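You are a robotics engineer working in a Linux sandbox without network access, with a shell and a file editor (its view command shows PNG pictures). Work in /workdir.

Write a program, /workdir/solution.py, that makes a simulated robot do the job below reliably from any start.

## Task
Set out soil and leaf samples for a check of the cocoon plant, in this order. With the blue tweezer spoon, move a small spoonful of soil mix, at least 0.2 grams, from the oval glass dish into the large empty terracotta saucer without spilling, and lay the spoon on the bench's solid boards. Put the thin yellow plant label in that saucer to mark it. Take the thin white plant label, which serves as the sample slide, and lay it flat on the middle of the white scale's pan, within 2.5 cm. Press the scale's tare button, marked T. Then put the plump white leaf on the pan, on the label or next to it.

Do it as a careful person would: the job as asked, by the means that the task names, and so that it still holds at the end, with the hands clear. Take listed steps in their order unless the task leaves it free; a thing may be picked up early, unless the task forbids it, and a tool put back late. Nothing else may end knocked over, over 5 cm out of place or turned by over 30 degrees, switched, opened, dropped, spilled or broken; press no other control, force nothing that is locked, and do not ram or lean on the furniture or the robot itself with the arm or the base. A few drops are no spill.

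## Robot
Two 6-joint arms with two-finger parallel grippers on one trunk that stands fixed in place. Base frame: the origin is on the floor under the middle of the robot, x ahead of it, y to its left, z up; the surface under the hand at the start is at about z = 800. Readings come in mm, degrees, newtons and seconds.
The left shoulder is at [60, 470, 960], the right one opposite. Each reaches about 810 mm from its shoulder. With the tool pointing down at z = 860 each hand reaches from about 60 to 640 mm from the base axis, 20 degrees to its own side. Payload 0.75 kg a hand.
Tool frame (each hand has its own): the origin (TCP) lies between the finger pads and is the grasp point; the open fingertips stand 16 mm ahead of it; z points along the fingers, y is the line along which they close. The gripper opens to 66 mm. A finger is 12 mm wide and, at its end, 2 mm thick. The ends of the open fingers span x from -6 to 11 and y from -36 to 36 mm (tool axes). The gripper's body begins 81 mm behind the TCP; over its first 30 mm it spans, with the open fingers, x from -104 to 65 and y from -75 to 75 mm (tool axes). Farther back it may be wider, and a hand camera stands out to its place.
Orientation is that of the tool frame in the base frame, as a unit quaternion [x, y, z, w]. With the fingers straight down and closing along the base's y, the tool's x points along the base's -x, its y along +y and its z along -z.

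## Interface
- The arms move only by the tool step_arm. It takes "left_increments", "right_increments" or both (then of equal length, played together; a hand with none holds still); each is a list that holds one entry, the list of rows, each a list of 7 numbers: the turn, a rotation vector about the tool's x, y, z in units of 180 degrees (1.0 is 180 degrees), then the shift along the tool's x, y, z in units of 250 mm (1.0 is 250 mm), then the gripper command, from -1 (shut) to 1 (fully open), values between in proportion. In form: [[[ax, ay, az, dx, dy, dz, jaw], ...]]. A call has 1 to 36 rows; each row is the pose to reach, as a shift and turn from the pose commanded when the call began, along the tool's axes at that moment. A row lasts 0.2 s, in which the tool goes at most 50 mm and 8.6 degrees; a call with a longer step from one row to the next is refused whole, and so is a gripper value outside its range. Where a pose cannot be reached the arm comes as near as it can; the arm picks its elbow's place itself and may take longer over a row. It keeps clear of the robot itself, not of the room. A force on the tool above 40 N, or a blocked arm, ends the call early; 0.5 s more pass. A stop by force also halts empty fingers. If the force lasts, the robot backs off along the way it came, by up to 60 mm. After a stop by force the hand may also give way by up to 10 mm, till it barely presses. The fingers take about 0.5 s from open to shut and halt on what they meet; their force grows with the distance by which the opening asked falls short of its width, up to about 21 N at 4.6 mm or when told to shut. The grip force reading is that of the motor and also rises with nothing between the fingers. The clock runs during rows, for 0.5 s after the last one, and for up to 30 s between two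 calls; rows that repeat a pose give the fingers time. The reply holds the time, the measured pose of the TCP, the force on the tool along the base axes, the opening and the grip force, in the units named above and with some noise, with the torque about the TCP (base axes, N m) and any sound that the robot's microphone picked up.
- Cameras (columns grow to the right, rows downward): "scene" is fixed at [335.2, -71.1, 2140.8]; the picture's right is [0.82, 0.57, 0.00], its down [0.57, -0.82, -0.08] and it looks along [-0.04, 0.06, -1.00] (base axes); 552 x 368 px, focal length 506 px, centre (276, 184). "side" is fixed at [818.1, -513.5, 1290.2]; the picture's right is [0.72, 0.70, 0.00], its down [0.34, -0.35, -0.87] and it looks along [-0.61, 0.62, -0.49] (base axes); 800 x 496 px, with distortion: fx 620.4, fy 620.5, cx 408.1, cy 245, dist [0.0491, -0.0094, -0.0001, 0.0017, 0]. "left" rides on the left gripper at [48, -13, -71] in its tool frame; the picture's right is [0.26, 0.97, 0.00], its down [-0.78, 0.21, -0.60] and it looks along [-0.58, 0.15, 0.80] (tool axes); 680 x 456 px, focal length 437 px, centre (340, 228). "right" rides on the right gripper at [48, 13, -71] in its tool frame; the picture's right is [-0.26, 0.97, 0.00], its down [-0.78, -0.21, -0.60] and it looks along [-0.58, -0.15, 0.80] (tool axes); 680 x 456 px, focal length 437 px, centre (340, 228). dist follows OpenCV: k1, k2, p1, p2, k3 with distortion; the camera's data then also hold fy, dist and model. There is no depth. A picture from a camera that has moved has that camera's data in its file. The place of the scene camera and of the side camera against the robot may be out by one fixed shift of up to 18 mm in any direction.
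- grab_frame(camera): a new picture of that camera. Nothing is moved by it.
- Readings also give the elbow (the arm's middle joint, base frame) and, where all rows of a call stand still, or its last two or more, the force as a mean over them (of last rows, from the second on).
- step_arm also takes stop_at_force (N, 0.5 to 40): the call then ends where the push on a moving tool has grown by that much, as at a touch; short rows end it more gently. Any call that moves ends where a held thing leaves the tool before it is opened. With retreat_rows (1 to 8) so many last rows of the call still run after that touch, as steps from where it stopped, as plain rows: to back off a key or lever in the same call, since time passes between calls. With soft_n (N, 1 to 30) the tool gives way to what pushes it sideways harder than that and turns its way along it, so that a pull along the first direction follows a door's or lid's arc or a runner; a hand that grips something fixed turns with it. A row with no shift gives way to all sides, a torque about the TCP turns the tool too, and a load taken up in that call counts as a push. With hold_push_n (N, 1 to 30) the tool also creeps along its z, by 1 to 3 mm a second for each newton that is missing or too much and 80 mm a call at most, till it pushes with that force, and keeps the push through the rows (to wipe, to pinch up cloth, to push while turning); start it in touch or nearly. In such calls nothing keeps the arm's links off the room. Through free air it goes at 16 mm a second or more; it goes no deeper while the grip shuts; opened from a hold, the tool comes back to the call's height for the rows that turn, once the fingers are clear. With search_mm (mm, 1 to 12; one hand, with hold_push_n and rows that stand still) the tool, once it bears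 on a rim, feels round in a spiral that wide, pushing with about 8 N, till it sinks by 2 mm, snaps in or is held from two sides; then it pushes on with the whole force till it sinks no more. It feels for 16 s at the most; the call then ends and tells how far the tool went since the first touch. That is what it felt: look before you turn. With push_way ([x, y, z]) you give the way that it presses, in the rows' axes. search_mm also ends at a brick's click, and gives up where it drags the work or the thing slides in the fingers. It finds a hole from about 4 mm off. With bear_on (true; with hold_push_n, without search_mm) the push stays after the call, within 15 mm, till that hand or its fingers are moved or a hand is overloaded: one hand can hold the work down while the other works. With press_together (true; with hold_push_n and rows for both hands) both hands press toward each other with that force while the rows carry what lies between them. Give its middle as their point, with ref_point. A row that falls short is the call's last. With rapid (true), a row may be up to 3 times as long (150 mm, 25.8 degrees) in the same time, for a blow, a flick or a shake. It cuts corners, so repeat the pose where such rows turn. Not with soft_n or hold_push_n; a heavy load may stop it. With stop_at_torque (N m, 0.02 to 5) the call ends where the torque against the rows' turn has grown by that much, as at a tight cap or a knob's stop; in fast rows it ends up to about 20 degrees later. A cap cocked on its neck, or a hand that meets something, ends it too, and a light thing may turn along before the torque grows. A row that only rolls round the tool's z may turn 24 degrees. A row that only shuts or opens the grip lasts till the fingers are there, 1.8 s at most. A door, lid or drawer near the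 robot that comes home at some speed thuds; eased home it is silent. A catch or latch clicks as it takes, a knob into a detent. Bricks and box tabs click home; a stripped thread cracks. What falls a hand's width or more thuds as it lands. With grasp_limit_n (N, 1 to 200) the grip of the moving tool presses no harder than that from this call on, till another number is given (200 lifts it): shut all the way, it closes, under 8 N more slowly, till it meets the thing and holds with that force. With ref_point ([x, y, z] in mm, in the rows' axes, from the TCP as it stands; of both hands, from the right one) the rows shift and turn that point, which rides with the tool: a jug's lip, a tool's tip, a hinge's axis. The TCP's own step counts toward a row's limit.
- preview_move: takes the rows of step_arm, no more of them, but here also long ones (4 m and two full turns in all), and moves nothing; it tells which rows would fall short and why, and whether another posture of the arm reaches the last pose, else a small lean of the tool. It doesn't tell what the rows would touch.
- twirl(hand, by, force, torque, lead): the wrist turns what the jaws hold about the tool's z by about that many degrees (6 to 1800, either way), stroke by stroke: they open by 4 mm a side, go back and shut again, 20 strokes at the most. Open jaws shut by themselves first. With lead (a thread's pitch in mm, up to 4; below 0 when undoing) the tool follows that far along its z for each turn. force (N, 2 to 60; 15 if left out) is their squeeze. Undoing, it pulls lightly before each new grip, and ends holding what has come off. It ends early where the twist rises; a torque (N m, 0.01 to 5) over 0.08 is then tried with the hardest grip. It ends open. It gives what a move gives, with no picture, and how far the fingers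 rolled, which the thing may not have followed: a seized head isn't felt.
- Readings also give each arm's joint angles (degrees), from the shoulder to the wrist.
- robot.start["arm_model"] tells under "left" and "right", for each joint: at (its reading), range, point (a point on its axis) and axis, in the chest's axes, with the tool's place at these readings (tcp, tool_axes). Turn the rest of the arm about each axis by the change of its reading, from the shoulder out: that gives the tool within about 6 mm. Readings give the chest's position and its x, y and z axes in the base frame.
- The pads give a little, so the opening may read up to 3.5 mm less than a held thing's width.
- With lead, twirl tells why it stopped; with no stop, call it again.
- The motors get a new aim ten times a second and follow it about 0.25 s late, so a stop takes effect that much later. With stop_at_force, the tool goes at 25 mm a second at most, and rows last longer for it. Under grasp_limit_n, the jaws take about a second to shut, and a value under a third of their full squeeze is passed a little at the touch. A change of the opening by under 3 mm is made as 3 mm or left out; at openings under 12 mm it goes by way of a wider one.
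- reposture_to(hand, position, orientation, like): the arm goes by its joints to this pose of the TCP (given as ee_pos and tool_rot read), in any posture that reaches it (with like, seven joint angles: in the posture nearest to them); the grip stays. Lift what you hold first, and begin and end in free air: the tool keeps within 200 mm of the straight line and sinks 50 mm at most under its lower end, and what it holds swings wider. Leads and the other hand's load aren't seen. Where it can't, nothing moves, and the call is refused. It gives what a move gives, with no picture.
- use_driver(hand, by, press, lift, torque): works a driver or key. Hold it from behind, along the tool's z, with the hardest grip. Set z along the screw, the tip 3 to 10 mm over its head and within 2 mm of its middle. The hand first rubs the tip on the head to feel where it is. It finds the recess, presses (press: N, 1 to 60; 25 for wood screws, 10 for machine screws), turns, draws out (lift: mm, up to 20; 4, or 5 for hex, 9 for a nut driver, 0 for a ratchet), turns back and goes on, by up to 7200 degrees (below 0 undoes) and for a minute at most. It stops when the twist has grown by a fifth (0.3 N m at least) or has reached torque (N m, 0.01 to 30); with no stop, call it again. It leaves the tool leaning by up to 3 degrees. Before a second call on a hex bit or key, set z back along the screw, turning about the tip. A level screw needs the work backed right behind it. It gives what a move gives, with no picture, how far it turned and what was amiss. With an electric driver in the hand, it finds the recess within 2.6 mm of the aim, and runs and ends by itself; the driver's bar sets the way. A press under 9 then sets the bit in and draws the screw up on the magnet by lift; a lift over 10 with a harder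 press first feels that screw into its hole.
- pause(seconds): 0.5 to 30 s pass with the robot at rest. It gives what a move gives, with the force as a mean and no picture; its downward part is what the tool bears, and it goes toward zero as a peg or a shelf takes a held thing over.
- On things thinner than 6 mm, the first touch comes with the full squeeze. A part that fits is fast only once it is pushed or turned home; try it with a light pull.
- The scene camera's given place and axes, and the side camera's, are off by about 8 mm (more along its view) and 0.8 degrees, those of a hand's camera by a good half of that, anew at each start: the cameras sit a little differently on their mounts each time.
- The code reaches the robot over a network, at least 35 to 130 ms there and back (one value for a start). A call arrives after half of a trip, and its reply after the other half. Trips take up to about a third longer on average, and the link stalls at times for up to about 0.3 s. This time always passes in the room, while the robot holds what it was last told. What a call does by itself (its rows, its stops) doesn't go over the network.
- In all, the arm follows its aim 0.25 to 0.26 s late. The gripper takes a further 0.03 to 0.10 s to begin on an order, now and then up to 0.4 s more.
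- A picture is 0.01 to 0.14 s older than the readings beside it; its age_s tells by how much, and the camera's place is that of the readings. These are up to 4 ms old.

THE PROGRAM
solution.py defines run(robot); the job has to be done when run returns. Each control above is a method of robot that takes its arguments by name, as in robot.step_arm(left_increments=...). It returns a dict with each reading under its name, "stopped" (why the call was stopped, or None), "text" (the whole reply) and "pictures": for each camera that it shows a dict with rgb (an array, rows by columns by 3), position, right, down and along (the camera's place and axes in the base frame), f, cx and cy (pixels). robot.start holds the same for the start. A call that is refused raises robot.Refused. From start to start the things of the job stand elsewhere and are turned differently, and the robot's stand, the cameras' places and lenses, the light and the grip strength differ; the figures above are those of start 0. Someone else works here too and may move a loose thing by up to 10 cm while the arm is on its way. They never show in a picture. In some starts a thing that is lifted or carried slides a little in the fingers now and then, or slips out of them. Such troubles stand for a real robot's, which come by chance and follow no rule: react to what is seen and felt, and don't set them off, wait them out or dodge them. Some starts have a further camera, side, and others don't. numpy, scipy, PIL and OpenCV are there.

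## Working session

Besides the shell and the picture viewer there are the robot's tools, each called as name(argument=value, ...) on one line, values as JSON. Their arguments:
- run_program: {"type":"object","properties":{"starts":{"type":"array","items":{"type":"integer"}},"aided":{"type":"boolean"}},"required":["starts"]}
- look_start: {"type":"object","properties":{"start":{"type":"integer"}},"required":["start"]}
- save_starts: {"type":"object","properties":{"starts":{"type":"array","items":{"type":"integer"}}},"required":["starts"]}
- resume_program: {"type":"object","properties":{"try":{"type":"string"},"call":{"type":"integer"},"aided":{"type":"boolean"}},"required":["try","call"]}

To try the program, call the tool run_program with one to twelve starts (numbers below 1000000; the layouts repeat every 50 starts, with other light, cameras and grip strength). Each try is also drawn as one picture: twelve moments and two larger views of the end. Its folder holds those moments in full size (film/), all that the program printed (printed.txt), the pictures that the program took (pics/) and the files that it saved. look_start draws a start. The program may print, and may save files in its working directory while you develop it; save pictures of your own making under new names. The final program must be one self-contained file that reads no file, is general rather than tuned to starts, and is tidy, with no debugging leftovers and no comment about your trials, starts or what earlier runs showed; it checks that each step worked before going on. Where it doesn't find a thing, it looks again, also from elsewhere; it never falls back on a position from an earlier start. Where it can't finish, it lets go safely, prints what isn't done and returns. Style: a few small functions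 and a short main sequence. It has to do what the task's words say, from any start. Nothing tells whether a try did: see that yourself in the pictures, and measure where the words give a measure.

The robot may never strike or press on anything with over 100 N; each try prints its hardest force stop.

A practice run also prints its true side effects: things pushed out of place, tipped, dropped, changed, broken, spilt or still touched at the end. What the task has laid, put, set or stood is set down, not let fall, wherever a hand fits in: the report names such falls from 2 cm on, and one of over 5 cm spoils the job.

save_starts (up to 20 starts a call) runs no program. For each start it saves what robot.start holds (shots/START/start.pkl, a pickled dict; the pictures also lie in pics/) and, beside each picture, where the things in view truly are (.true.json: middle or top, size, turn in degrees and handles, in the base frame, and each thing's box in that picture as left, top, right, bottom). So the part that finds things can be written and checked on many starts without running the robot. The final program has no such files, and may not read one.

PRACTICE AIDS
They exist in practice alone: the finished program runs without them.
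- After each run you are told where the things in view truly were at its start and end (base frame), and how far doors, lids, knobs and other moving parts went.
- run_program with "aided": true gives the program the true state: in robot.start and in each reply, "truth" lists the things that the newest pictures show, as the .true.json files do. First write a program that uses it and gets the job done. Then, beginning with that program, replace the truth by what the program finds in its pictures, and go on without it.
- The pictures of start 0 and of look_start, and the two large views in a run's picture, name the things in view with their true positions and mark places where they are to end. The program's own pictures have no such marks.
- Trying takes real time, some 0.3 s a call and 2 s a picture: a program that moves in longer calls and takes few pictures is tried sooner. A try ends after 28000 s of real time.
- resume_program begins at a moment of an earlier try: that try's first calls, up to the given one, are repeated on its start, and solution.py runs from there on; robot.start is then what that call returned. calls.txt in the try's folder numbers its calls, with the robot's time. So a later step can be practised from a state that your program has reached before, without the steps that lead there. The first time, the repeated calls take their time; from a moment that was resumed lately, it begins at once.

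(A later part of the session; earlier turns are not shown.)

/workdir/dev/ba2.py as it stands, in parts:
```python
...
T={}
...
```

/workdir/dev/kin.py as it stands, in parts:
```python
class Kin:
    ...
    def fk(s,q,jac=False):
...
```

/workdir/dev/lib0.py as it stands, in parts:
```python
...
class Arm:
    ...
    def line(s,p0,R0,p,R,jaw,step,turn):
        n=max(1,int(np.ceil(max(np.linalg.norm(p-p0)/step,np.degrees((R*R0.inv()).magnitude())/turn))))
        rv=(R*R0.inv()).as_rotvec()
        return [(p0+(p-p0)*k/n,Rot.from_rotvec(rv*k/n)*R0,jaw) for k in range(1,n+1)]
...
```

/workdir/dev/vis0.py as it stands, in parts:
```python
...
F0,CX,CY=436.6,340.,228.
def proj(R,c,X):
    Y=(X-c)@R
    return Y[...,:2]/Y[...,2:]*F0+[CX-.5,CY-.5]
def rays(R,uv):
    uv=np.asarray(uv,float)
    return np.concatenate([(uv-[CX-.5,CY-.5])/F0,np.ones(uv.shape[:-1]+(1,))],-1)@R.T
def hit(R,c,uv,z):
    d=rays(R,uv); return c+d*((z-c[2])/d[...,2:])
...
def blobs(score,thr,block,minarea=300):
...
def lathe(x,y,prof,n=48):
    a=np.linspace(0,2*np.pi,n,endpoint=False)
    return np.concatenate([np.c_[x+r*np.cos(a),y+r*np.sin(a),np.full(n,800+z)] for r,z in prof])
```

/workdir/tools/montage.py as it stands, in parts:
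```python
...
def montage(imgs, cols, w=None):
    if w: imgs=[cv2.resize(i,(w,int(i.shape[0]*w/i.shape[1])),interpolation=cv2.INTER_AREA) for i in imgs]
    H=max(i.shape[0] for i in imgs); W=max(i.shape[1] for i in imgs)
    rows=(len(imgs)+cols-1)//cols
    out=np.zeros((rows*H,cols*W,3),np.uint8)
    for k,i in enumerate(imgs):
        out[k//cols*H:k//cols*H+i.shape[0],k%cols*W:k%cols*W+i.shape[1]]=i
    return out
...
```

View /workdir/view/m1.png

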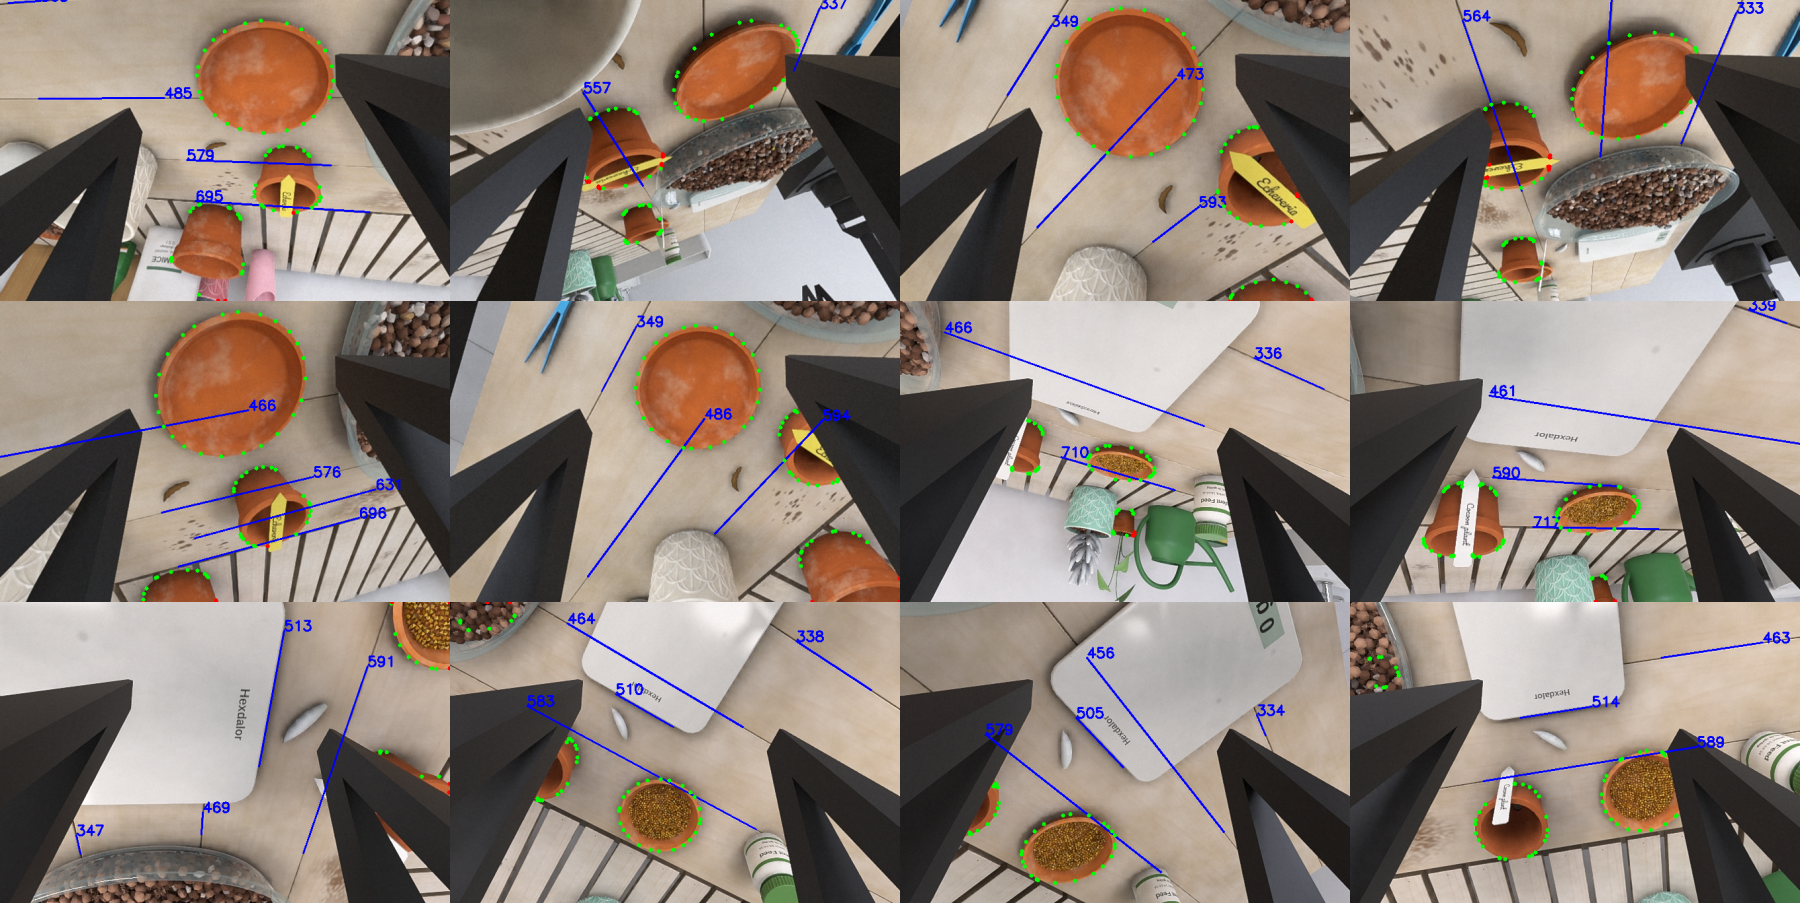

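```bash
cd /workdir; cat > dev/ba3.py <<'E'
exec(open('dev/lib0.py').read()); exec(open('dev/kin.py').read()); exec(open('dev/vis0.py').read())
import sys
np.set_printoptions(precision=2)
run=sys.argv[1]
st,out,objs,masks=pickle.load(open(run+'/obs.pkl','rb'))
bx=[t for t in st['truth'] if t['name']=='kitchen scale'][0]['centre']
x0=bx[0]+70
S0=np.array([x0-112.5,x0,x0+112.5,x0+225, 66,20,65,17,57,0, 40,61,40,48,28,0, 56,18,55,15,48,0, 110,85,15,18,6.])
def rbox(x,y,a,b,r,z):
    t=np.radians(np.arange(0,91,15)); P=[]
    for sx in(1,-1):
        for sy in(1,-1): P.append(np.c_[x+sx*(a-r+r*np.cos(t)),y+sy*(b-r+r*np.sin(t)),np.full(len(t),z)])
    return np.concatenate(P)
def model(S,n,c):
    if n=='kitchen scale': return np.r_[rbox(c[0],c[1],*S[22:25],800+S[25]),rbox(c[0],c[1],*S[22:25],800+S[26])]
    k={'pot saucer':4,'little terracotta pot':10,'fertiliser saucer':16}[n]
    return lathe(c[0],c[1],S[k:k+6].reshape(3,2))
objs=[o for o in objs if o[0]!='large terracotta pot']+[('kitchen scale',tuple(bx))]
for r in out:
    r['o']=[]; rgb=r['pic']['rgb']; free=masks[r['side']]
    for n,c in objs:
        if ((np.array(c)-r['c'])@r['R'])[2]<120: continue
        P=proj(r['R'],r['c'],model(S0,n,c)); d=P@DIRS.T; m=P.mean(0); rad=np.linalg.norm(P-m,axis=1).max()
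        if n=='kitchen scale':
            if r['side']=='right': continue
            s=cv2.GaussianBlur(rgb.astype(np.float32),(0,0),.8)+4; w=(s[...,2]-s[...,0])/(s[...,0]+s[...,2])
            q=proj(r['R'],r['c'],np.array([c[0]+50,c[1],818.])).astype(int).clip(10,440)
            thr=np.median(w[q[1]-9:q[1]+9,q[0]-9:q[0]+9])-.035
            block=~cv2.erode(free.astype(np.uint8),np.ones((5,5))).astype(bool); block[:3]=block[-3:]=True; block[:,:3]=block[:,-3:]=True
            B=[b for b in blobs(np.where(free&(s.mean(2)>120),w,-1).astype(np.float32),thr,block,8000) if cv2.pointPolygonTest(b['pts'].astype(np.float32),tuple(map(float,q)),False)>0]
        else: B=[b for b in r['blobs'] if np.linalg.norm(b['c']-m)<rad*.8+15 and ((b['sup']-d.max(0))<45).all()]
        if not B: continue
        sup=np.array([b['sup'] for b in B]); k=sup.argmax(0); ok=np.array([b['ok'] for b in B])[k,np.arange(24)]
        ok&=np.abs(sup.max(0)-d.max(0))<45
        if ok.sum()>4: r['o'].append((n,c,sup.max(0),ok))
    r['l']=[]
    for e,n in r['seams']:
        x=hit(r['R'],r['c'],e,800)[:,0].mean(); k=np.abs(S0[:4]-x).argmin()
        if abs(S0[k]-x)<28 and k<4: r['l'].append((k,e))
def pose(r,v): return Rot.from_rotvec(np.radians(v[:3])).as_matrix()@r['R'], r['c']+v[3:]
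def res(r,v,S,M):
    R,c=pose(r,v); e=[v/[5,5,5,20,20,20]]
    for n,cc,sup,ok in r['o']: e.append(((proj(R,c,M[n,cc])@DIRS.T).max(0)-sup)[ok])
    for k,uv in r['l']:
        nn=np.cross([0,1,0],np.array([S[k],0,800])-c); nc=nn@R
        e.append(2.5*rays(R,uv)@nn/np.hypot(*nc[:2])*F0*(1 if k<3 else .3))
    return np.concatenate(e)
N=len(out); V=np.zeros((N,6)); S=S0.copy()
mods=lambda S:{o:model(S,*o) for o in objs}
M=mods(S)
for i,r in enumerate(out):
    for sc in(10,3,1): V[i]=least_squares(lambda v:res(r,v,S,M),V[i],loss='cauchy',f_scale=sc).x
for it in range(12):
    M=mods(S); e0=[res(r,v,S,M) for r,v in zip(out,V)]; n=sum(map(len,e0)); J=np.zeros((n,6*N+len(S))); o=np.cumsum([0]+[len(e) for e in e0])
    for i,r in enumerate(out):
        for k in range(6): J[o[i]:o[i+1],6*i+k]=(res(r,V[i]+np.eye(6)[k]*.01,S,M)-e0[i])/.01
    e=np.concatenate(e0)
    for k in range(len(S)):
        S1=S+np.eye(len(S))[k]*.05; M1=mods(S1); J[:,6*N+k]=(np.concatenate([res(r,v,S1,M1) for r,v in zip(out,V)])-e)/.05
    w=1/(1+(e/.7)**2); H=J.T@(J*w[:,None]); g=J.T@(w*e)
    pr=np.full(len(S),1/9); pr[[5,9,11,15,17,21,25]]=10
    H[6*N:,6*N:]+=np.diag(pr); g[6*N:]+=pr*(S-S0)
    d=-np.linalg.solve(H,g); V+=d[:6*N].reshape(N,6); S+=d[6*N:]
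print('med',np.median(np.abs(e)),'S',S)
C=np.linalg.inv(H)*.25
for i,r in enumerate(out):
    R,c=pose(r,V[i]); sd=r['side']; Rt=Rot.from_quat(r['r'][sd+'_tool_rot']); p=np.array(r['r'][sd+'_ee_pos'])
    dR=Rot.from_rotvec(np.radians(V[i,:3])); tp=c+dR.apply(p-r['c'])
    r['Rt'],r['ct'],r['cov']=R,c,C[6*i:6*i+6,6*i:6*i+6]
    s=np.sqrt(np.diag(r['cov']))
    if len(sys.argv)>2 and i%2==0: print(sd[0],np.array(r['r'][sd+'_joint angles'])[[0,1,3,4,5,6]].astype(int),'rot',V[i,:3].round(1),'tool',Rt.inv().apply(V[i,:3]).round(1),'tcp',(tp-p).round(1),'sd %.2f %.1f'%(s[:3].max(),s[3:].max()))
pickle.dump((st,out,S),open(run+'/pose.pkl','wb'))
E
time python3 dev/ba3.py runs/005_start0 v;python3 dev/ba3.py runs/005_start6
```

```text
med 0.2473907428936002 S [339.35 459.16 578.8  700.87  67.47  19.61  68.21  17.82  58.41   0.01  41.04  60.14  41.03  52.17  31.29   1.43  57.14  17.97  58.02  15.16  48.3    0.26 109.47  84.56  19.8   17.76  13.51]
r [ 60  10  89 -17  84  48] rot [ 3.1  0.4 -4.9] tool [-2.1  0.9  5.3] tcp [ 2.5 -2.   2.1] sd 0.10 0.6
r [ 43  -7 103   5  69  46] rot [ 2.6  1.6 -5.1] tool [-1.9  0.5  5.6] tcp [ 2.1 -2.5  1.2] sd 0.13 0.8
r [46  6 99 -2 62 72] rot [ 2.7  1.2 -5.3] tool [-1.4  1.1  5.8] tcp [ 0.5 -3.4  0.6] sd 0.10 0.5
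r [ 48  41  44  -6 107  68] rot [ 1.6 -0.5 -4.8] tool [-1.6  1.4  4.6] tcp [-0.  -4.4  1.1] sd 0.10 0.4
r [ 63   6  86 -13  89  59] rot [ 2.9  0.6 -4.8] tool [-1.9  1.2  5.2] tcp [ 1.7 -2.9  2.4] sd 0.13 0.9
r [ 40  43  35   9 110  74] rot [ 1.   0.5 -4.9] tool [-1.5  1.4  4.5] tcp [-0.6 -4.4  0.8] sd 0.15 0.7
r [ 50  46  38  -7 102  87] rot [ 1.8 -0.2 -4.8] tool [-1.   1.7  4.8] tcp [-1.7 -4.1  1.1] sd 0.08 0.3
r [ 65  42  51 -21  98  95] rot [ 2.8 -0.5 -4.5] tool [-0.7  1.8  4.9] tcp [-1.4 -3.8  1.6] sd 0.22 1.1
r [ 50  20  82 -12  80  44] rot [ 2.6  0.1 -5.1] tool [-2.1  0.7  5.3] tcp [ 2.3 -2.1  1. ] sd 0.10 0.5
r [ 50  23  70 -24  91 -51] rot [ 3.1 -0.5 -4.6] tool [-0.9 -2.   5.2] tcp [ 1.4  4.5 -2.1] sd 0.12 0.6
r [ 37   3 103  10  64  16] rot [ 2.1  1.4 -5.4] tool [-1.9 -0.4  5.7] tcp [ 4.  -0.6  0.6] sd 0.10 0.6
r [ 38   2 102   0  62   0] rot [ 2.8  1.2 -5.2] tool [-1.8 -0.9  5.7] tcp [4.7 1.  1. ] sd 0.09 0.4
r [ 43  35  61 -23  92 -63] rot [ 3.  -1.1 -4.8] tool [-0.3 -2.3  5.3] tcp [ 0.5  3.8 -3. ] sd 0.21 0.8
r [49 13 87 -5 76 61] rot [ 2.4  0.7 -5.2] tool [-1.7  1.1  5.4] tcp [ 1.  -2.9  1.2] sd 0.15 0.7
r [ 15   7 103  20  58 -89] rot [ 2.2  1.9 -5.3] tool [ 0.2 -1.4  5.8] tcp [5.  5.4 3.1] sd 0.15 0.8
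l [ 61 -23 136 -31  57  86] rot [ 1.   0.6 -1.4] tool [-0.3  0.5  1.7] tcp [ 0.6 -1.3 -2.6] sd 0.05 0.4
l [ 10   2 105   9  66 -41] rot [ 0.4  0.7 -1.7] tool [0.6 0.8 1.6] tcp [-2.9 -1.6 -2.2] sd 0.12 0.6
l [  7   0 110  15  67 -36] rot [ 0.1  0.6 -1.8] tool [0.6 0.8 1.6] tcp [-3.2 -1.7 -1.7] sd 0.09 0.6
l [ 15 -18 122  11  63  -1] rot [ 0.1  0.5 -1.8] tool [0.4 0.9 1.7] tcp [-1.8 -2.3 -2.3] sd 0.08 0.6
l [ 51 -15 133 -30  48  83] rot [ 1.   0.7 -1.4] tool [-0.4  0.6  1.7] tcp [ 0.6 -1.8 -2.4] sd 0.07 0.5
l [ 23  11  99  -8  64 -70] rot [ 0.8  1.  -1.6] tool [0.9 0.4 1.8] tcp [-2.   2.7 -2.7] sd 0.14 0.6
l [-11  -9 121  24  65 -70] rot [ 0.1  0.1 -1.9] tool [0.7 0.4 1.7] tcp [-2.6 -1.5 -2.3] sd 0.14 1.0
l [ 19 -10 119   3  56 -12] rot [ 0.4  0.7 -1.8] tool [0.5 0.8 1.7] tcp [-2.5 -1.2 -2.4] sd 0.11 0.8
l [ 28   6 107  -1  56  54] rot [ 0.   0.7 -1.8] tool [-0.1  0.8  1.7] tcp [-0.5 -2.  -2.1] sd 0.10 0.5
l [ 17  -2 110   9  65   0] rot [ 0.1  0.6 -1.7] tool [0.2 0.9 1.6] tcp [-2.5 -2.4 -2. ] sd 0.15 0.9
l [ 32  42  38   4 114  76] rot [-0.6  0.6 -1.7] tool [-0.2  0.5  1.8] tcp [-1.3 -1.2 -2.9] sd 0.08 0.4
l [ 21 -21 122  -7  65 -15] rot [ 0.7  1.  -1.5] tool [0.4 0.9 1.7] tcp [-2.8 -0.6 -2.7] sd 0.13 1.1
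l [  0   0 109  13  65 -70] rot [ 0.4  0.4 -1.7] tool [0.7 0.5 1.6] tcp [-3.1 -0.8 -2.7] sd 0.12 0.6
l [11  2 99 11 79  1] rot [-0.2  0.9 -1.7] tool [0.2 1.2 1.5] tcp [-2.  -3.1  0.4] sd 0.22 1.2
l [ 28  26  51   6 113  43] rot [-0.5  0.7 -1.7] tool [-0.   0.7  1.8] tcp [-2.7 -1.6 -2.6] sd 0.09 0.6
med 0.28267373784399297 S [339.49 459.28 578.82 700.42  67.93  19.26  67.87  17.5   58.34   0.08  41.12  60.07  40.72  49.95  31.31   1.41  56.69  17.63  57.71  15.13  48.23   0.33 109.62  84.66  19.87  17.88  14.83]
real	0m8.070s
user	0m9.430s
sys	0m0.164s
```

```bash
cd /workdir; cat > dev/an2.py <<'E'
exec(open('dev/lib0.py').read()); exec(open('dev/kin.py').read())
import sys
np.set_printoptions(precision=2)
def sk(v): return np.array([[0,-v[2],v[1]],[v[2],0,-v[0]],[-v[1],v[0],0]])
for run in sys.argv[1:]:
    st,out,S=pickle.load(open(run+'/pose.pkl','rb'))
    for side in('right','left'):
        K=Kin(st,side); rows=[]
        for r in out:
            if r['side']!=side or np.sqrt(np.diag(r['cov']))[:3].max()>.25: continue
            q=np.radians(np.array(r['r'][side+'_joint angles'])[K.keep]); p,R,J=K.fk(q,True); p=np.array(r['r'][side+'_ee_pos'])
            dR=Rot.from_matrix(r['Rt']@r['R'].T); tp=r['ct']+dR.apply(p-r['c'])
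            y=np.r_[np.degrees(dR.as_rotvec()),tp-p]; k=np.pi/180
            Jq=np.vstack([J[3:],J[:3]*k]); Z=np.zeros((3,3))
            mount=np.block([[R,Z],[-sk(p-r['c'])@R*k,R]])
            com=p-R[:,2]*120
            tau=np.array([np.cross(J[3:,j],com-p)[2]+J[2,j] for j in range(6)])
            rot=np.vstack([J[3:],np.zeros((3,6))]); pos=np.vstack([np.zeros((3,6)),J[:3]*k])
            rows.append((y,dict(joint=Jq,mount=mount,rot=rot,pos=pos,grav=Jq*tau/300,rotgrav=rot*tau/300,base=np.eye(6),sign=Jq*np.sign(tau),rotsign=rot*np.sign(tau),baserot=np.eye(6)[:,:3])))
        print(run,side,len(rows))
        for names in(['joint','mount'],['joint','mount','grav'],['base','mount'],['rot','mount'],['rot','pos','mount'],['rot','pos','mount','rotgrav'],['rot','pos','mount','grav','rotgrav','base']):
            W=np.tile([6,6,6,1,1,1],len(rows))
            A=np.vstack([np.hstack([f[n] for n in names]) for y,f in rows]); y=np.concatenate([y for y,f in rows])
            x=np.linalg.solve((A*W[:,None]).T@(A*W[:,None])+np.eye(A.shape[1])*.03,(A*W[:,None]).T@(y*W))
            e=(y-A@x).reshape(-1,6); print('  ',names,e.std(0))
            if names in(['rot','pos','mount'],['joint','mount']): print('       ',x)
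E
python3 dev/an2.py runs/005_start0 runs/005_start6
```

```text
runs/005_start0 right 30
   ['joint', 'mount'] [0.17 0.1  0.07 0.65 0.63 1.14]
        [-0.43 -0.46  0.28  1.62 -0.54  1.83 -0.39 -0.05  2.85 -3.68 -2.13  1.51]
   ['joint', 'mount', 'grav'] [0.11 0.13 0.08 0.58 0.58 1.02]
   ['base', 'mount'] [0.25 0.24 0.22 0.92 0.65 0.9 ]
   ['rot', 'mount'] [0.15 0.09 0.08 1.21 0.84 0.85]
   ['rot', 'pos', 'mount'] [0.15 0.09 0.08 0.43 0.47 0.71]
        [-0.13 -0.09 -0.09  1.69 -0.57  2.14 -0.15  0.27 -0.5   0.86  0.55  0.   -0.33 -0.04  2.82 -3.68 -1.89  0.1 ]
   ['rot', 'pos', 'mount', 'rotgrav'] [0.1  0.09 0.09 0.43 0.47 0.71]
   ['rot', 'pos', 'mount', 'grav', 'rotgrav', 'base'] [0.08 0.08 0.03 0.36 0.39 0.61]
runs/005_start0 left 30
   ['joint', 'mount'] [0.06 0.14 0.07 0.42 0.35 0.61]
        [-0.02  0.17 -0.24  0.06  0.59 -0.8   0.26  0.36  0.95  1.24 -1.04  2.1 ]
   ['joint', 'mount', 'grav'] [0.06 0.13 0.08 0.45 0.36 0.6 ]
   ['base', 'mount'] [0.11 0.15 0.11 0.39 0.33 0.59]
   ['rot', 'mount'] [0.06 0.14 0.05 0.6  0.69 0.66]
   ['rot', 'pos', 'mount'] [0.06 0.14 0.05 0.37 0.35 0.6 ]
        [-0.09  0.09  0.09  0.06  0.36 -0.71 -0.01  0.34 -0.47  0.04  0.9  -0.    0.26  0.34  1.13  1.37 -0.88  2.13]
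   ['rot', 'pos', 'mount', 'rotgrav'] [0.07 0.12 0.05 0.37 0.35 0.6 ]
   ['rot', 'pos', 'mount', 'grav', 'rotgrav', 'base'] [0.06 0.12 0.05 0.38 0.33 0.56]
runs/005_start6 right 30
   ['joint', 'mount'] [0.19 0.13 0.1  0.69 0.95 1.26]
        [-0.5   0.47 -0.88  0.43  1.7  -2.28 -0.37  0.18 -1.2   4.31 -0.27 -5.91]
   ['joint', 'mount', 'grav'] [0.18 0.14 0.1  0.73 1.05 0.94]
   ['base', 'mount'] [0.3  0.18 0.39 0.76 0.74 1.27]
   ['rot', 'mount'] [0.15 0.07 0.08 1.77 1.72 1.17]
   ['rot', 'pos', 'mount'] [0.15 0.07 0.08 0.56 0.77 0.93]
        [ 0.08 -0.01 -0.01  0.54  1.37 -2.   -0.3  -0.59  0.04 -0.1   0.28  0.   -0.3   0.15 -0.92  4.37  0.37 -3.48]
   ['rot', 'pos', 'mount', 'rotgrav'] [0.09 0.07 0.08 0.56 0.77 0.93]
   ['rot', 'pos', 'mount', 'grav', 'rotgrav', 'base'] [0.09 0.07 0.06 0.31 0.43 0.65]
runs/005_start6 left 30
   ['joint', 'mount'] [0.08 0.1  0.11 0.85 1.13 1.06]
        [ 1.19  0.86 -0.7  -3.91  0.73  0.25 -0.26  0.01  1.13 -6.87  3.32  9.27]
   ['joint', 'mount', 'grav'] [0.08 0.14 0.07 0.84 1.07 0.69]
   ['base', 'mount'] [0.37 0.39 0.53 1.85 1.52 2.71]
   ['rot', 'mount'] [0.06 0.08 0.07 2.37 2.43 2.4 ]
   ['rot', 'pos', 'mount'] [0.06 0.08 0.07 0.78 0.77 0.7 ]
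        [ 0.98  0.32  0.32 -3.93  0.33 -0.69  1.02 -0.38  0.31 -3.52 -0.75  0.01 -0.22 -0.03  0.4  -6.97  2.94 13.14]
   ['rot', 'pos', 'mount', 'rotgrav'] [0.06 0.07 0.07 0.78 0.77 0.7 ]
   ['rot', 'pos', 'mount', 'grav', 'rotgrav', 'base'] [0.06 0.07 0.05 0.35 0.37 0.5 ]
```

```bash
cd /workdir
cat > dev/an3.py <<'E'
exec(open('dev/lib0.py').read()); exec(open('dev/vis0.py').read())
import sys
sys.path.append('tools'); from montage import montage
ims=[]
for side in('right','left'):
    acc=[]
    for s in range(50):
        d=pickle.load(open(f'shots/{s}/start.pkl','rb')); p=d['pictures'][side]
        acc.append(p['rgb'].max(2)<85)
        Rt=Rot.from_quat(d[side+'_tool_rot']).as_matrix(); R=np.array([p['right'],p['down'],p['along']]).T
        if s<3: print(side,Rt.T@(p['position']-np.array(d[side+'_ee_pos'])),np.round(Rt.T@R,3).T.tolist(),d[side+'_finger_gap'])
    m=(np.mean(acc,0)*255).astype(np.uint8); im=cv2.cvtColor(m,cv2.COLOR_GRAY2BGR)
    for y in(-33,33):
        for x in(-6,6):
            q=proj(Rt.T@R,Rt.T@(p['position']-np.array(d[side+'_ee_pos'])),np.array([x,y,16.])); cv2.circle(im,tuple(q.astype(int)),3,(0,0,255),-1)
    ims.append(im)
for s in (0,7):
  for side in('right','left'):
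    d=pickle.load(open(f'shots/{s}/start.pkl','rb')); ims.append((255*(d['pictures'][side]['rgb'][...,::-1]/255)**.45).astype(np.uint8))
cv2.imwrite('view/m1.png',montage(ims,2))
E
python3 dev/an3.py
```

```text
right [ 47.9  12.6 -70.7] [[-0.256, 0.967, 0.0], [-0.775, -0.205, -0.598], [-0.578, -0.153, 0.801]] 66.0
right [ 48.4  12.7 -70.7] [[-0.257, 0.966, -0.0], [-0.775, -0.206, -0.597], [-0.577, -0.153, 0.802]] 66.0
right [ 47.7  12.9 -70.6] [[-0.256, 0.967, -0.001], [-0.776, -0.206, -0.597], [-0.577, -0.152, 0.802]] 66.0
left [ 47.2 -13.2 -70.9] [[0.256, 0.967, 0.002], [-0.775, 0.206, -0.598], [-0.578, 0.151, 0.802]] 66.0
left [ 48.6 -13.1 -71. ] [[0.256, 0.967, -0.002], [-0.776, 0.204, -0.597], [-0.577, 0.154, 0.802]] 66.0
left [ 48.3 -12.3 -70.9] [[0.258, 0.966, -0.001], [-0.775, 0.206, -0.597], [-0.577, 0.154, 0.802]] 66.0
```

View /workdir/view/m1.png

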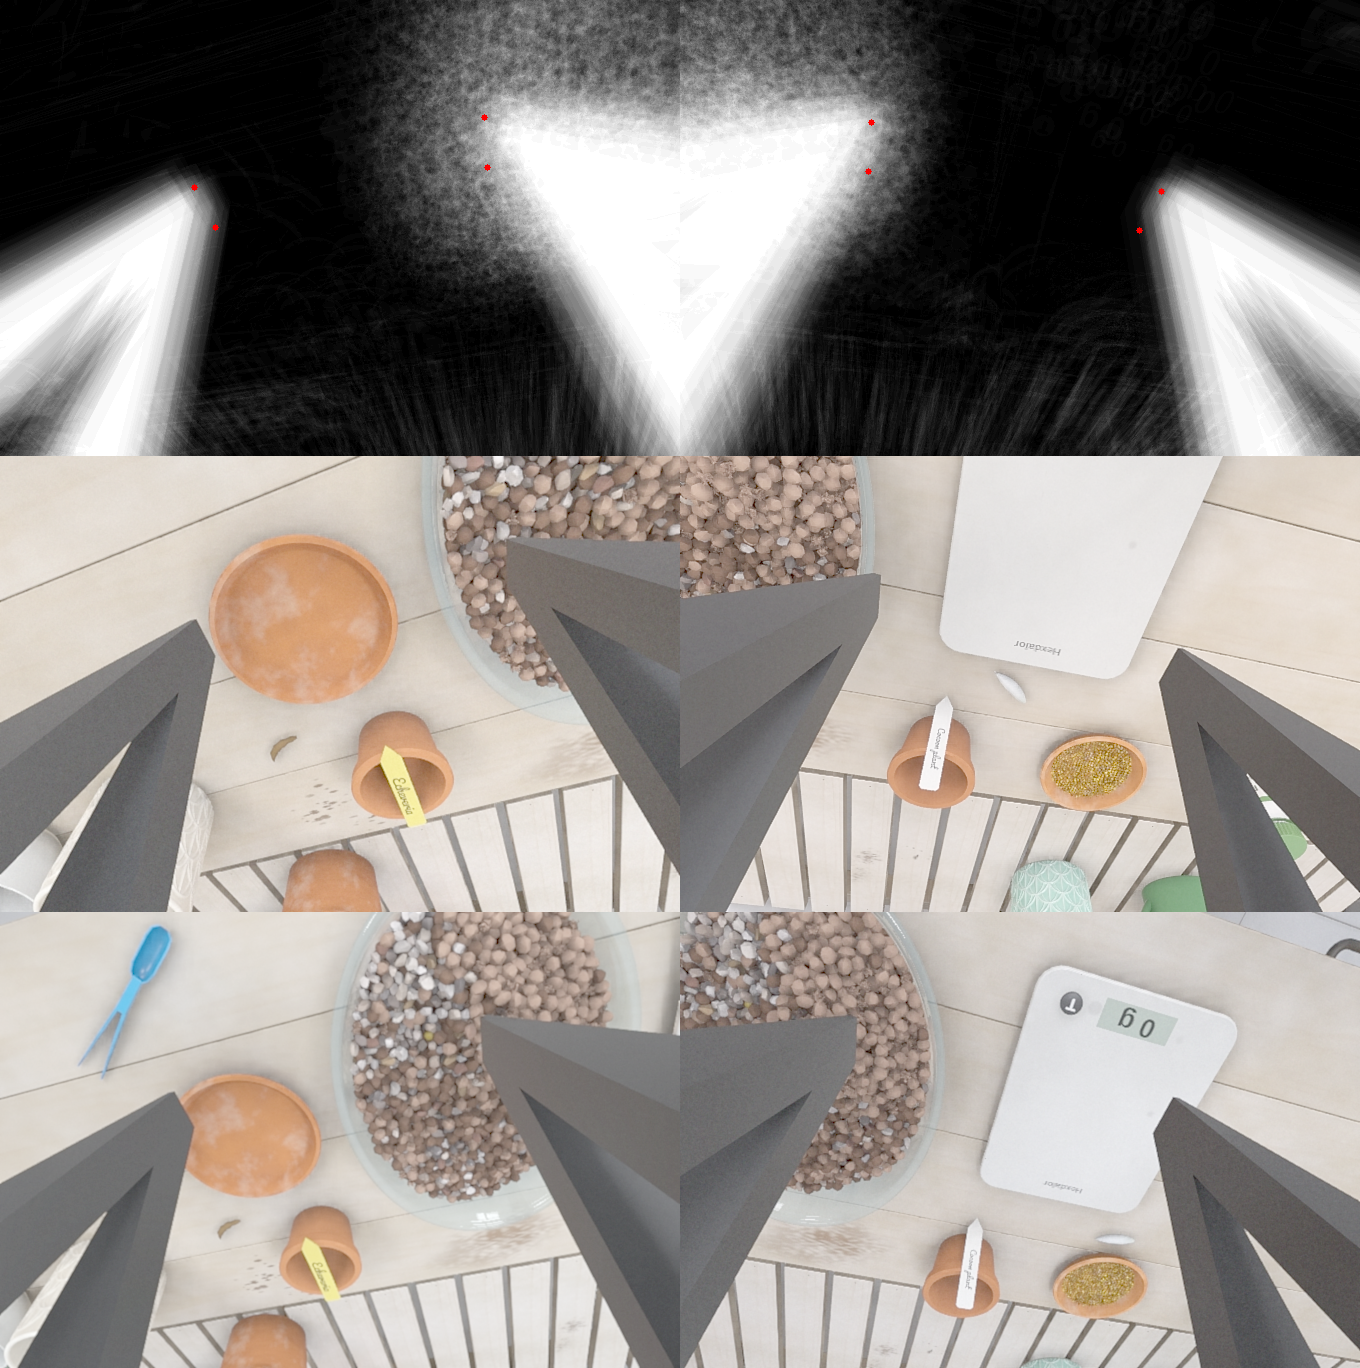

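```bash
cd /workdir; cat > dev/ctl.py <<'E'
import numpy as np
import cv2
from scipy import ndimage as ndi
from scipy.optimize import least_squares
from scipy.spatial.transform import Rotation

BENCH = 800.0
TIP = 16.0
OPEN = 66.0
JOINTS = [0, 1, 3, 4, 5, 6]
LAG_UP = np.radians([-0.15, -0.55, -0.38, -0.1, -0.25, -0.15])
LAG_DOWN = np.radians([0.1, 1.05, 0.5, 0.1, 0.25, 0.1])


class Unfinished(Exception):
    """A step of the job could not be done."""


# ---------------------------------------------------------------- geometry

def turn(vector):
    return cv2.Rodrigues(np.asarray(vector, float))[0]


def turn_of(matrix):
    return Rotation.from_matrix(matrix[:3, :3]).as_rotvec()


def pose(position=(0, 0, 0), matrix=np.eye(3)):
    out = np.eye(4)
    out[:3, :3], out[:3, 3] = matrix, position
    return out


def twist(six):
    """Pose from a rotation vector in degrees and a shift in mm."""
    return pose(six[3:], turn(np.radians(six[:3])))


def inverse(frame):
    return pose(-frame[:3, :3].T @ frame[:3, 3], frame[:3, :3].T)


def apply(frame, points):
    return np.asarray(points, float) @ frame[:3, :3].T + frame[:3, 3]


def shifted(frame, by):
    return pose(frame[:3, 3] + by, frame[:3, :3])


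def heading(yaw, pitch=0.0):
    """Axes whose x points along the compass angle yaw, dipped by pitch."""
    return turn([0, 0, np.radians(yaw)]) @ turn([0, np.radians(pitch), 0])


def tip_pose(point, yaw=0.0, lean=0.0):
    """Tool pose with the fingertips at point, pointing down and by lean toward yaw."""
    axes = heading(yaw, -lean) @ np.diag([-1.0, 1.0, -1.0])
    return pose(np.asarray(point, float) - TIP * axes[:, 2], axes)


def blend(a, b, share):
    swing = turn(share * turn_of(b[:3, :3] @ a[:3, :3].T))
    return pose(a[:3, 3] + share * (b[:3, 3] - a[:3, 3]), swing @ a[:3, :3])


def apart(a, b):
    """Distance in mm and angle in degrees between two poses."""
    return (np.linalg.norm(a[:3, 3] - b[:3, 3]),
            np.degrees(np.linalg.norm(turn_of(a[:3, :3] @ b[:3, :3].T))))


class Chain:
    """Forward and inverse kinematics of one arm, from the robot's own model."""

    def __init__(self, start, side):
        model = start["arm_model"][side]
        chest = pose(start["chest position"], np.array(start["chest axes"]).T)
        self.home = np.radians(model["at"])[JOINTS]
        self.limits = np.radians(model["range"])[JOINTS] + np.radians([4, -4])
        self.limits[2, 0] = np.radians(16)
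        self.points = apply(chest, model["point"])[JOINTS]
        axes = np.array(model["axis"])[JOINTS] @ chest[:3, :3].T
        self.axes = axes / np.linalg.norm(axes, axis=1)[:, None]
        self.tool = pose(start[side + "_ee_pos"],
                         Rotation.from_matrix(chest[:3, :3] @ np.array(model["tool_axes"]).T).as_matrix())

    def forward(self, q, jacobian=False):
        frame, axes, points = np.eye(4), [], []
        for axis, point, angle in zip(self.axes, self.points, q - self.home):
            axes.append(frame[:3, :3] @ axis)
            points.append(apply(frame, point))
            swing = turn(axis * angle)
            frame = frame @ pose(point - swing @ point, swing)
        frame = frame @ self.tool
        if not jacobian:
            return frame
        return frame, np.vstack([np.cross(axes, frame[:3, 3] - points).T, np.transpose(axes)])

    def solve(self, goal, q):
        """Joint angles for goal, found from q, and what is left of the error."""
        weight = np.array([1, 1, 1, 200, 200, 200.0])
        for _ in range(40):
            frame, jac = self.forward(q, True)
            error = weight * np.r_[goal[:3, 3] - frame[:3, 3], turn_of(goal[:3, :3] @ frame[:3, :3].T)]
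            if np.linalg.norm(error) < 0.02:
                break
            jac = jac * weight[:, None]
            step = np.linalg.solve(jac.T @ jac + 16 * np.eye(6), jac.T @ error)
            q = np.clip(q + step / max(1, np.abs(step).max() / 0.3), *self.limits.T)
        return q, np.linalg.norm(error)


# ---------------------------------------------------------------- one arm

class Arm:
    """Moves the true tool of one soft arm, making up for its joint errors and friction."""

    def __init__(self, robot, side):
        self.robot, self.side = robot, side
        self.chain = Chain(robot.start, side)
        self.reply = robot.start
        self.offsets = np.zeros(6)
        self.flange = np.eye(4)
        self.lag = np.array([LAG_DOWN, LAG_UP])
        self.rising = np.zeros(6, int)
        self.command = self.reading()
        self.aim = self.joints()
        self.opening = OPEN

    def read(self, name):
        return self.reply[f"{self.side}_{name}"]

    def reading(self):
        return pose(self.read("ee_pos"), Rotation.from_quat(self.read("tool_rot")).as_matrix())

    def joints(self):
        return self.chain.solve(self.reading(), np.radians(self.read("joint angles"))[JOINTS])[0]

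    def tool(self, q=None):
        """Where the tool truly is, at the present or the given motor angles."""
        return self.chain.forward((self.joints() if q is None else q) + self.offsets) @ self.flange

    def motors(self, goal, near):
        q, error = self.chain.solve(goal @ inverse(self.flange), near + self.offsets)
        return q - self.offsets, error

    def send(self, aims, opening, **options):
        """Plays one row for each set of motor angles, leading each joint by its friction."""
        for first in range(0, len(aims), 36):
            rows, last = [], self.command
            for q in aims[first:first + 36]:
                moving = np.abs(q - self.aim) > 4e-4
                self.rising = np.where(moving, q > self.aim, self.rising).astype(int)
                self.aim = np.where(moving, q, self.aim)
                last = self.chain.forward(q - self.lag[self.rising, np.arange(6)])
                step = inverse(self.command) @ last
                rows.append([*(turn_of(step) / np.pi), *(step[:3, 3] / 250), opening / 33 - 1])
            self.reply = self.robot.step_arm(**{self.side + "_increments": [np.array(rows).tolist()]}, **options)
            self.command, self.opening = last, opening
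            if self.reply["stopped"]:
                self.command, self.aim = self.reading(), self.joints()
                return False
        return True

    def move(self, *goals, speed=30.0, spin=6.0, opening=None, exact=0.0, hold=1, **options):
        """Takes the tool through the goals in straight lines; speed and spin are per row."""
        q, here, aims = self.aim, self.tool(self.aim), []
        for goal in goals:
            way, angle = apart(here, goal)
            count = int(np.ceil(max(way / speed, angle / spin, 0.5) * 1.25))
            for share in np.arange(1, count + 1) / count:
                eased = share - 0.25 * np.sin(2 * np.pi * share) / (2 * np.pi)
                q, error = self.motors(blend(here, goal, eased), q)
                if error > 2:
                    raise Unfinished(f"the {self.side} hand cannot reach {np.round(goal[:3, 3])}")
                aims.append(q)
            here = goal
        done = self.send(aims + [q] * hold, self.opening if opening is None else opening, **options)
        if done and exact:
            self.settle(q, exact)
        return done

    def settle(self, q, within):
        """Learns what each joint still lacks and closes in on the motor angles q."""
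        for _ in range(4):
            now = self.joints()
            print('     settle', np.round(self.tool(now)[:3,3]-self.tool(q)[:3,3],1), np.round(np.degrees(now-q),2), self.rising)
            way, angle = apart(self.tool(now), self.tool(q))
            if way < within and angle < 0.8:
                return
            short = (now < q) == (self.rising == 1)
            self.lag[self.rising, np.arange(6)] += np.clip(now - q, -0.01, 0.01) * np.where(short, 1, 0.5)
            self.aim = np.where(np.abs(now - q) > 1e-3, now, q)
            self.send([q, q], self.opening)

    def grip(self, opening, rows=4, **options):
        self.send([self.aim] * rows, opening, **options)
        return self.read("finger_gap")
E
cat > dev/cal0.py <<'E'
import pickle, time
np.set_printoptions(precision=1, suppress=True, linewidth=200)
def camnom(side):
    s=1 if side=='right' else -1
    M=Rotation.from_matrix(np.array([[-0.256*s,0.967,0],[-0.775,-0.205*s,-0.597],[-0.577,-0.153*s,0.802]]).T).as_matrix()
    return pose([48,12.75*s,-70.8],M)
def cal0(arm):
    x={'right':[-0.43,-0.46,0.28,1.62,-0.54,1.83,-0.39,-0.05,2.85,-3.68,-2.13,1.51],'left':[-0.02,0.17,-0.24,0.06,0.59,-0.8,0.26,0.36,0.95,1.24,-1.04,2.1]}[arm.side]
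    uv={'right':[(195,163),(215,198),(508,82),(508,128)],'left':[(200,119),(198,160),(498,192),(480,228)]}[arm.side]
    arm.offsets=np.radians(x[:6]); C=camnom(arm.side)
    arm.cam=pose(C[:3,3]+x[9:],turn(np.radians(x[6:9]))@C[:3,:3])
    X=np.array([[6,-34,16],[-6,-34,16],[6,34,16],[-6,34,16.]])
    def f(t):
        Y=apply(inverse(shifted(C,t)),X); return (Y[:,:2]/Y[:,2:]*436.6+[339.5,227.5]-uv).ravel()
    r=least_squares(f,np.zeros(3)); print('finger',r.x,r.fun)
    arm.flange=arm.cam@inverse(shifted(C,r.x)); print(arm.flange[:3,3])
def thing(r,name,k=0):
    return [t for t in r['truth'] if t['name']==name][k]
def show(a,tag=''):
    T=a.tool(); print(f"{tag} t={a.reply['time']:.1f} tip={apply(T,[0,0,16])} err={T[:3,3]-a.tool(a.aim)[:3,3]} F={np.array(a.read('wrist_force'))} gap={a.read('finger_gap')} gf={a.read('finger_force')} q={np.degrees(a.joints()).astype(int)}", a.reply['stopped'] or '', [l for l in a.reply['text'].split('\n') if not l.startswith(('left','right','time','chest'))])
E
cat > dev/an4.py <<'E'
exec(open('dev/ctl.py').read()); exec(open('dev/cal0.py').read())
import json
class Rb: start=pickle.load(open('shots/0/start.pkl','rb'))
a=Arm(Rb,'right'); cal0(a); cal0(Arm(Rb,'left'))
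outs=[]
for n in ('002','004','007','009'):
    j=json.load(open(f'runs/004_start0/pics/{n}_right.json')); im=cv2.imread(f'runs/004_start0/pics/{n}_right.png')
    C=pose(j['position'],Rotation.from_matrix(np.array([j['right'],j['down'],j['along']]).T).as_matrix())
    q,e=a.chain.solve(C@inverse(camnom('right')),a.chain.home); C=a.chain.forward(q+a.offsets)@a.cam
    u,v=np.meshgrid(np.arange(-85,85,.125),np.arange(-18,18,.125))
    P=apply(pose([270,-167,0],heading(85)),np.stack([u,-v,np.full_like(u,809)],-1)); Y=apply(inverse(C),P); m=(Y[...,:2]/Y[...,2:]*436.6+[339.5,227.5]).astype(np.float32)
    o=cv2.remap(im,m[...,0],m[...,1],cv2.INTER_CUBIC)
    for x in range(-80,81,10): cv2.line(o,((x+85)*8,0),((x+85)*8,15),(0,0,255)); cv2.putText(o,str(x),((x+85)*8,28),0,.4,(0,0,255))
    cv2.line(o,(0,144),(1400,144),(0,0,255)); outs.append(o)
cv2.imwrite('view/m1.png',np.vstack(outs))
E
python3 dev/an4.py
```

```text
finger [-6.2 -3.7 -0.7] [-0.7 -5.4  1.7  3.1 -1.3 -2.8  0.6  5.4]
[2.9 0.  2.2]
finger [-0.3 -2.7  0.5] [ 1.2 -2.6 -0.8  6.   2.  -3.7 -2.7  0.5]
[1.7 0.5 2. ]
```

View /workdir/view/m1.png

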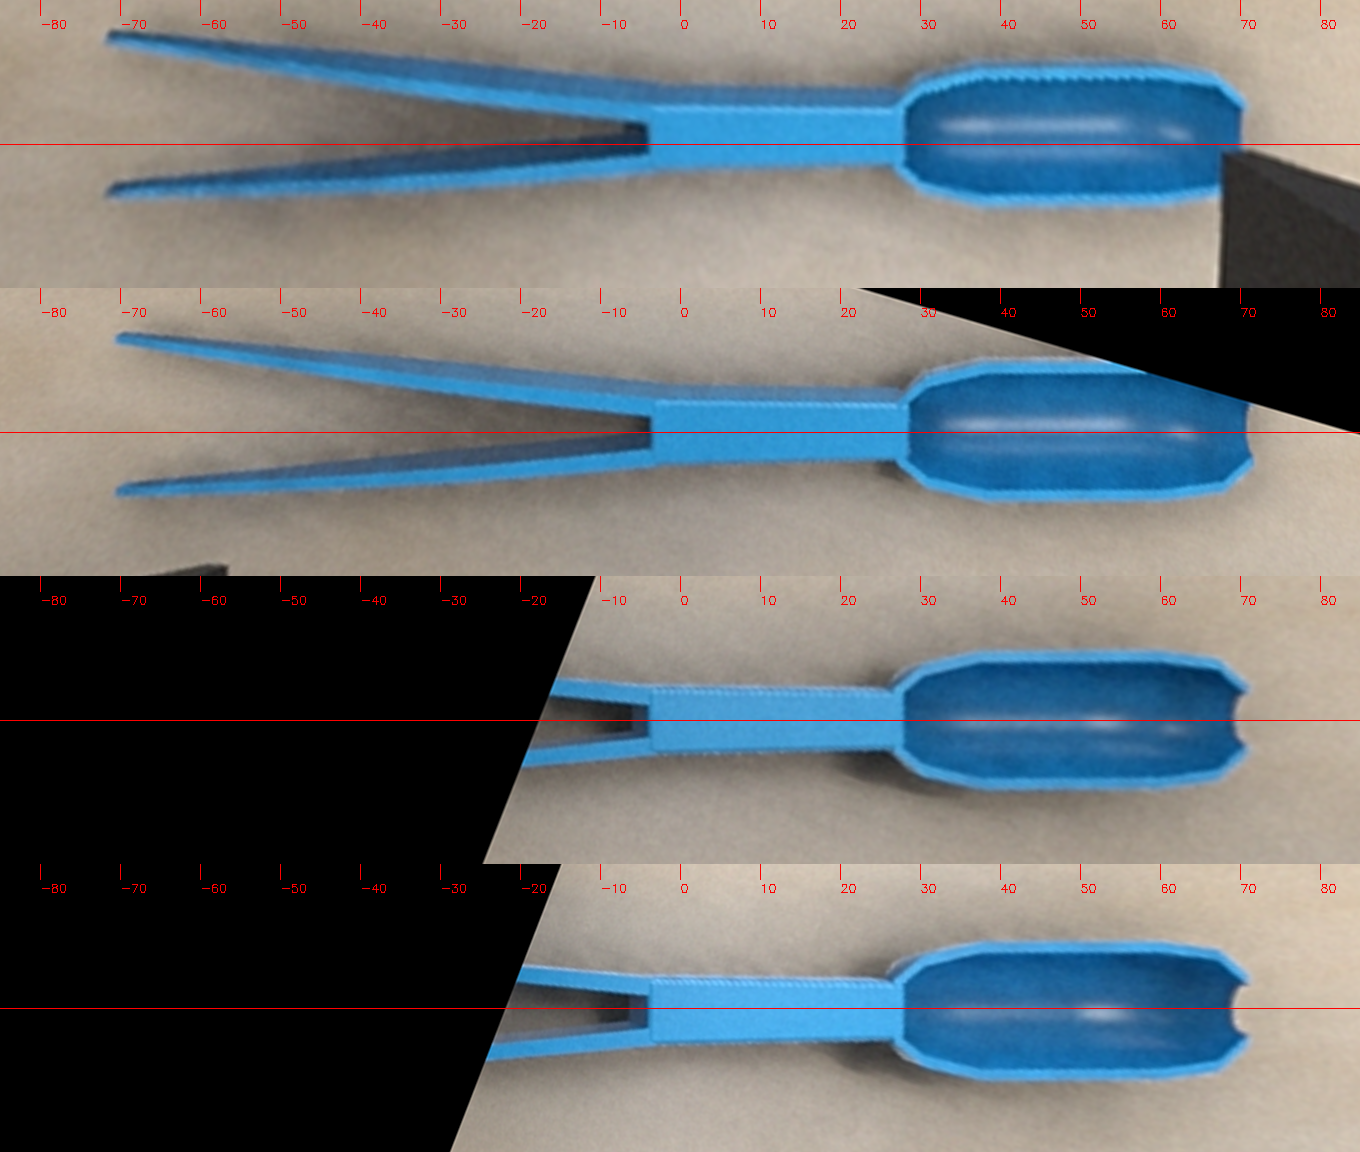

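```bash
cd /workdir
cat > dev/e3.py <<'E'
def run(robot):
    R=Arm(robot,'right'); L=Arm(robot,'left'); cal0(R); cal0(L)
    look=lambda c: robot.grab_frame(camera=c)
    s=thing(robot.start,'tweezer spoon'); S=pose([*s['centre'][:2],805],heading(s['yaw']))
    G=tip_pose(apply(S,[9,0,-1]),s['yaw'],20)
    L.move(tip_pose([410,150,930],-90,15),exact=3); show(L)
    R.move(shifted(G,[0,0,60]),opening=30,exact=1.5); show(R)
    R.move(G,speed=12,exact=1); show(R); look('right')
    R.grip(0); show(R); look('right')
    hold=inverse(S)@R.tool()
    R.move(shifted(G,[0,0,90]),speed=15); show(R); r=look('right'); print(thing(r,'tweezer spoon'))
    def sp(p,yaw,pitch): return pose(p,heading(yaw,pitch))@pose([-71,0,0])@hold
    y=70; d=np.array([np.cos(np.radians(y)),np.sin(np.radians(y)),0]); c=np.array([390,0,0.])
    R.move(sp(c+[0,0,890],y,0),sp(c+[0,0,865],y,35),exact=2); show(R); r=look('left'); print(thing(r,'tweezer spoon'))
    R.move(sp(c+d*15+[0,0,845],y,35),speed=5); show(R); r=look('left');print(thing(r,'tweezer spoon'))
    R.move(sp(c+d*30+[0,0,830],y,35),speed=5); show(R); r=look('left');print(thing(r,'tweezer spoon')); look('side')
    R.move(sp(c+d*50+[0,0,830],y,25),speed=5,spin=3); show(R); r=look('left');print(thing(r,'tweezer spoon'))
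    R.move(sp(c+d*55+[0,0,850],y,-5),speed=5,spin=3); show(R); r=look('left');print(thing(r,'tweezer spoon'))
    R.move(sp(c+d*55+[0,0,885],y,-8),speed=5,spin=3); show(R); r=look('left');print(thing(r,'tweezer spoon')); look('right'); look('side')
    c=np.array(thing(robot.start,'pot saucer')['centre'])*[1,1,0]
    R.move(sp(c+[0,0,885],y,-8),speed=12); show(R); look('right')
    R.move(sp(c+[0,0,835],y,0),sp(c+[0,0,818],y,55),speed=8,spin=4,hold=5); show(R); look('right'); look('side')
    R.move(sp(c+[0,0,900],y,20)); show(R); look('side')
    R.move(shifted(G,[0,0,90]),shifted(G,[0,0,20])); R.move(G,speed=5,exact=1); show(R); R.grip(30); R.move(shifted(G,[0,0,80]),opening=66)
    R.move(tip_pose(c+[-30,0,880],0,0)); look('right')
E
cat dev/ctl.py dev/cal0.py dev/e3.py > solution.py
```

```text
(no output)
```

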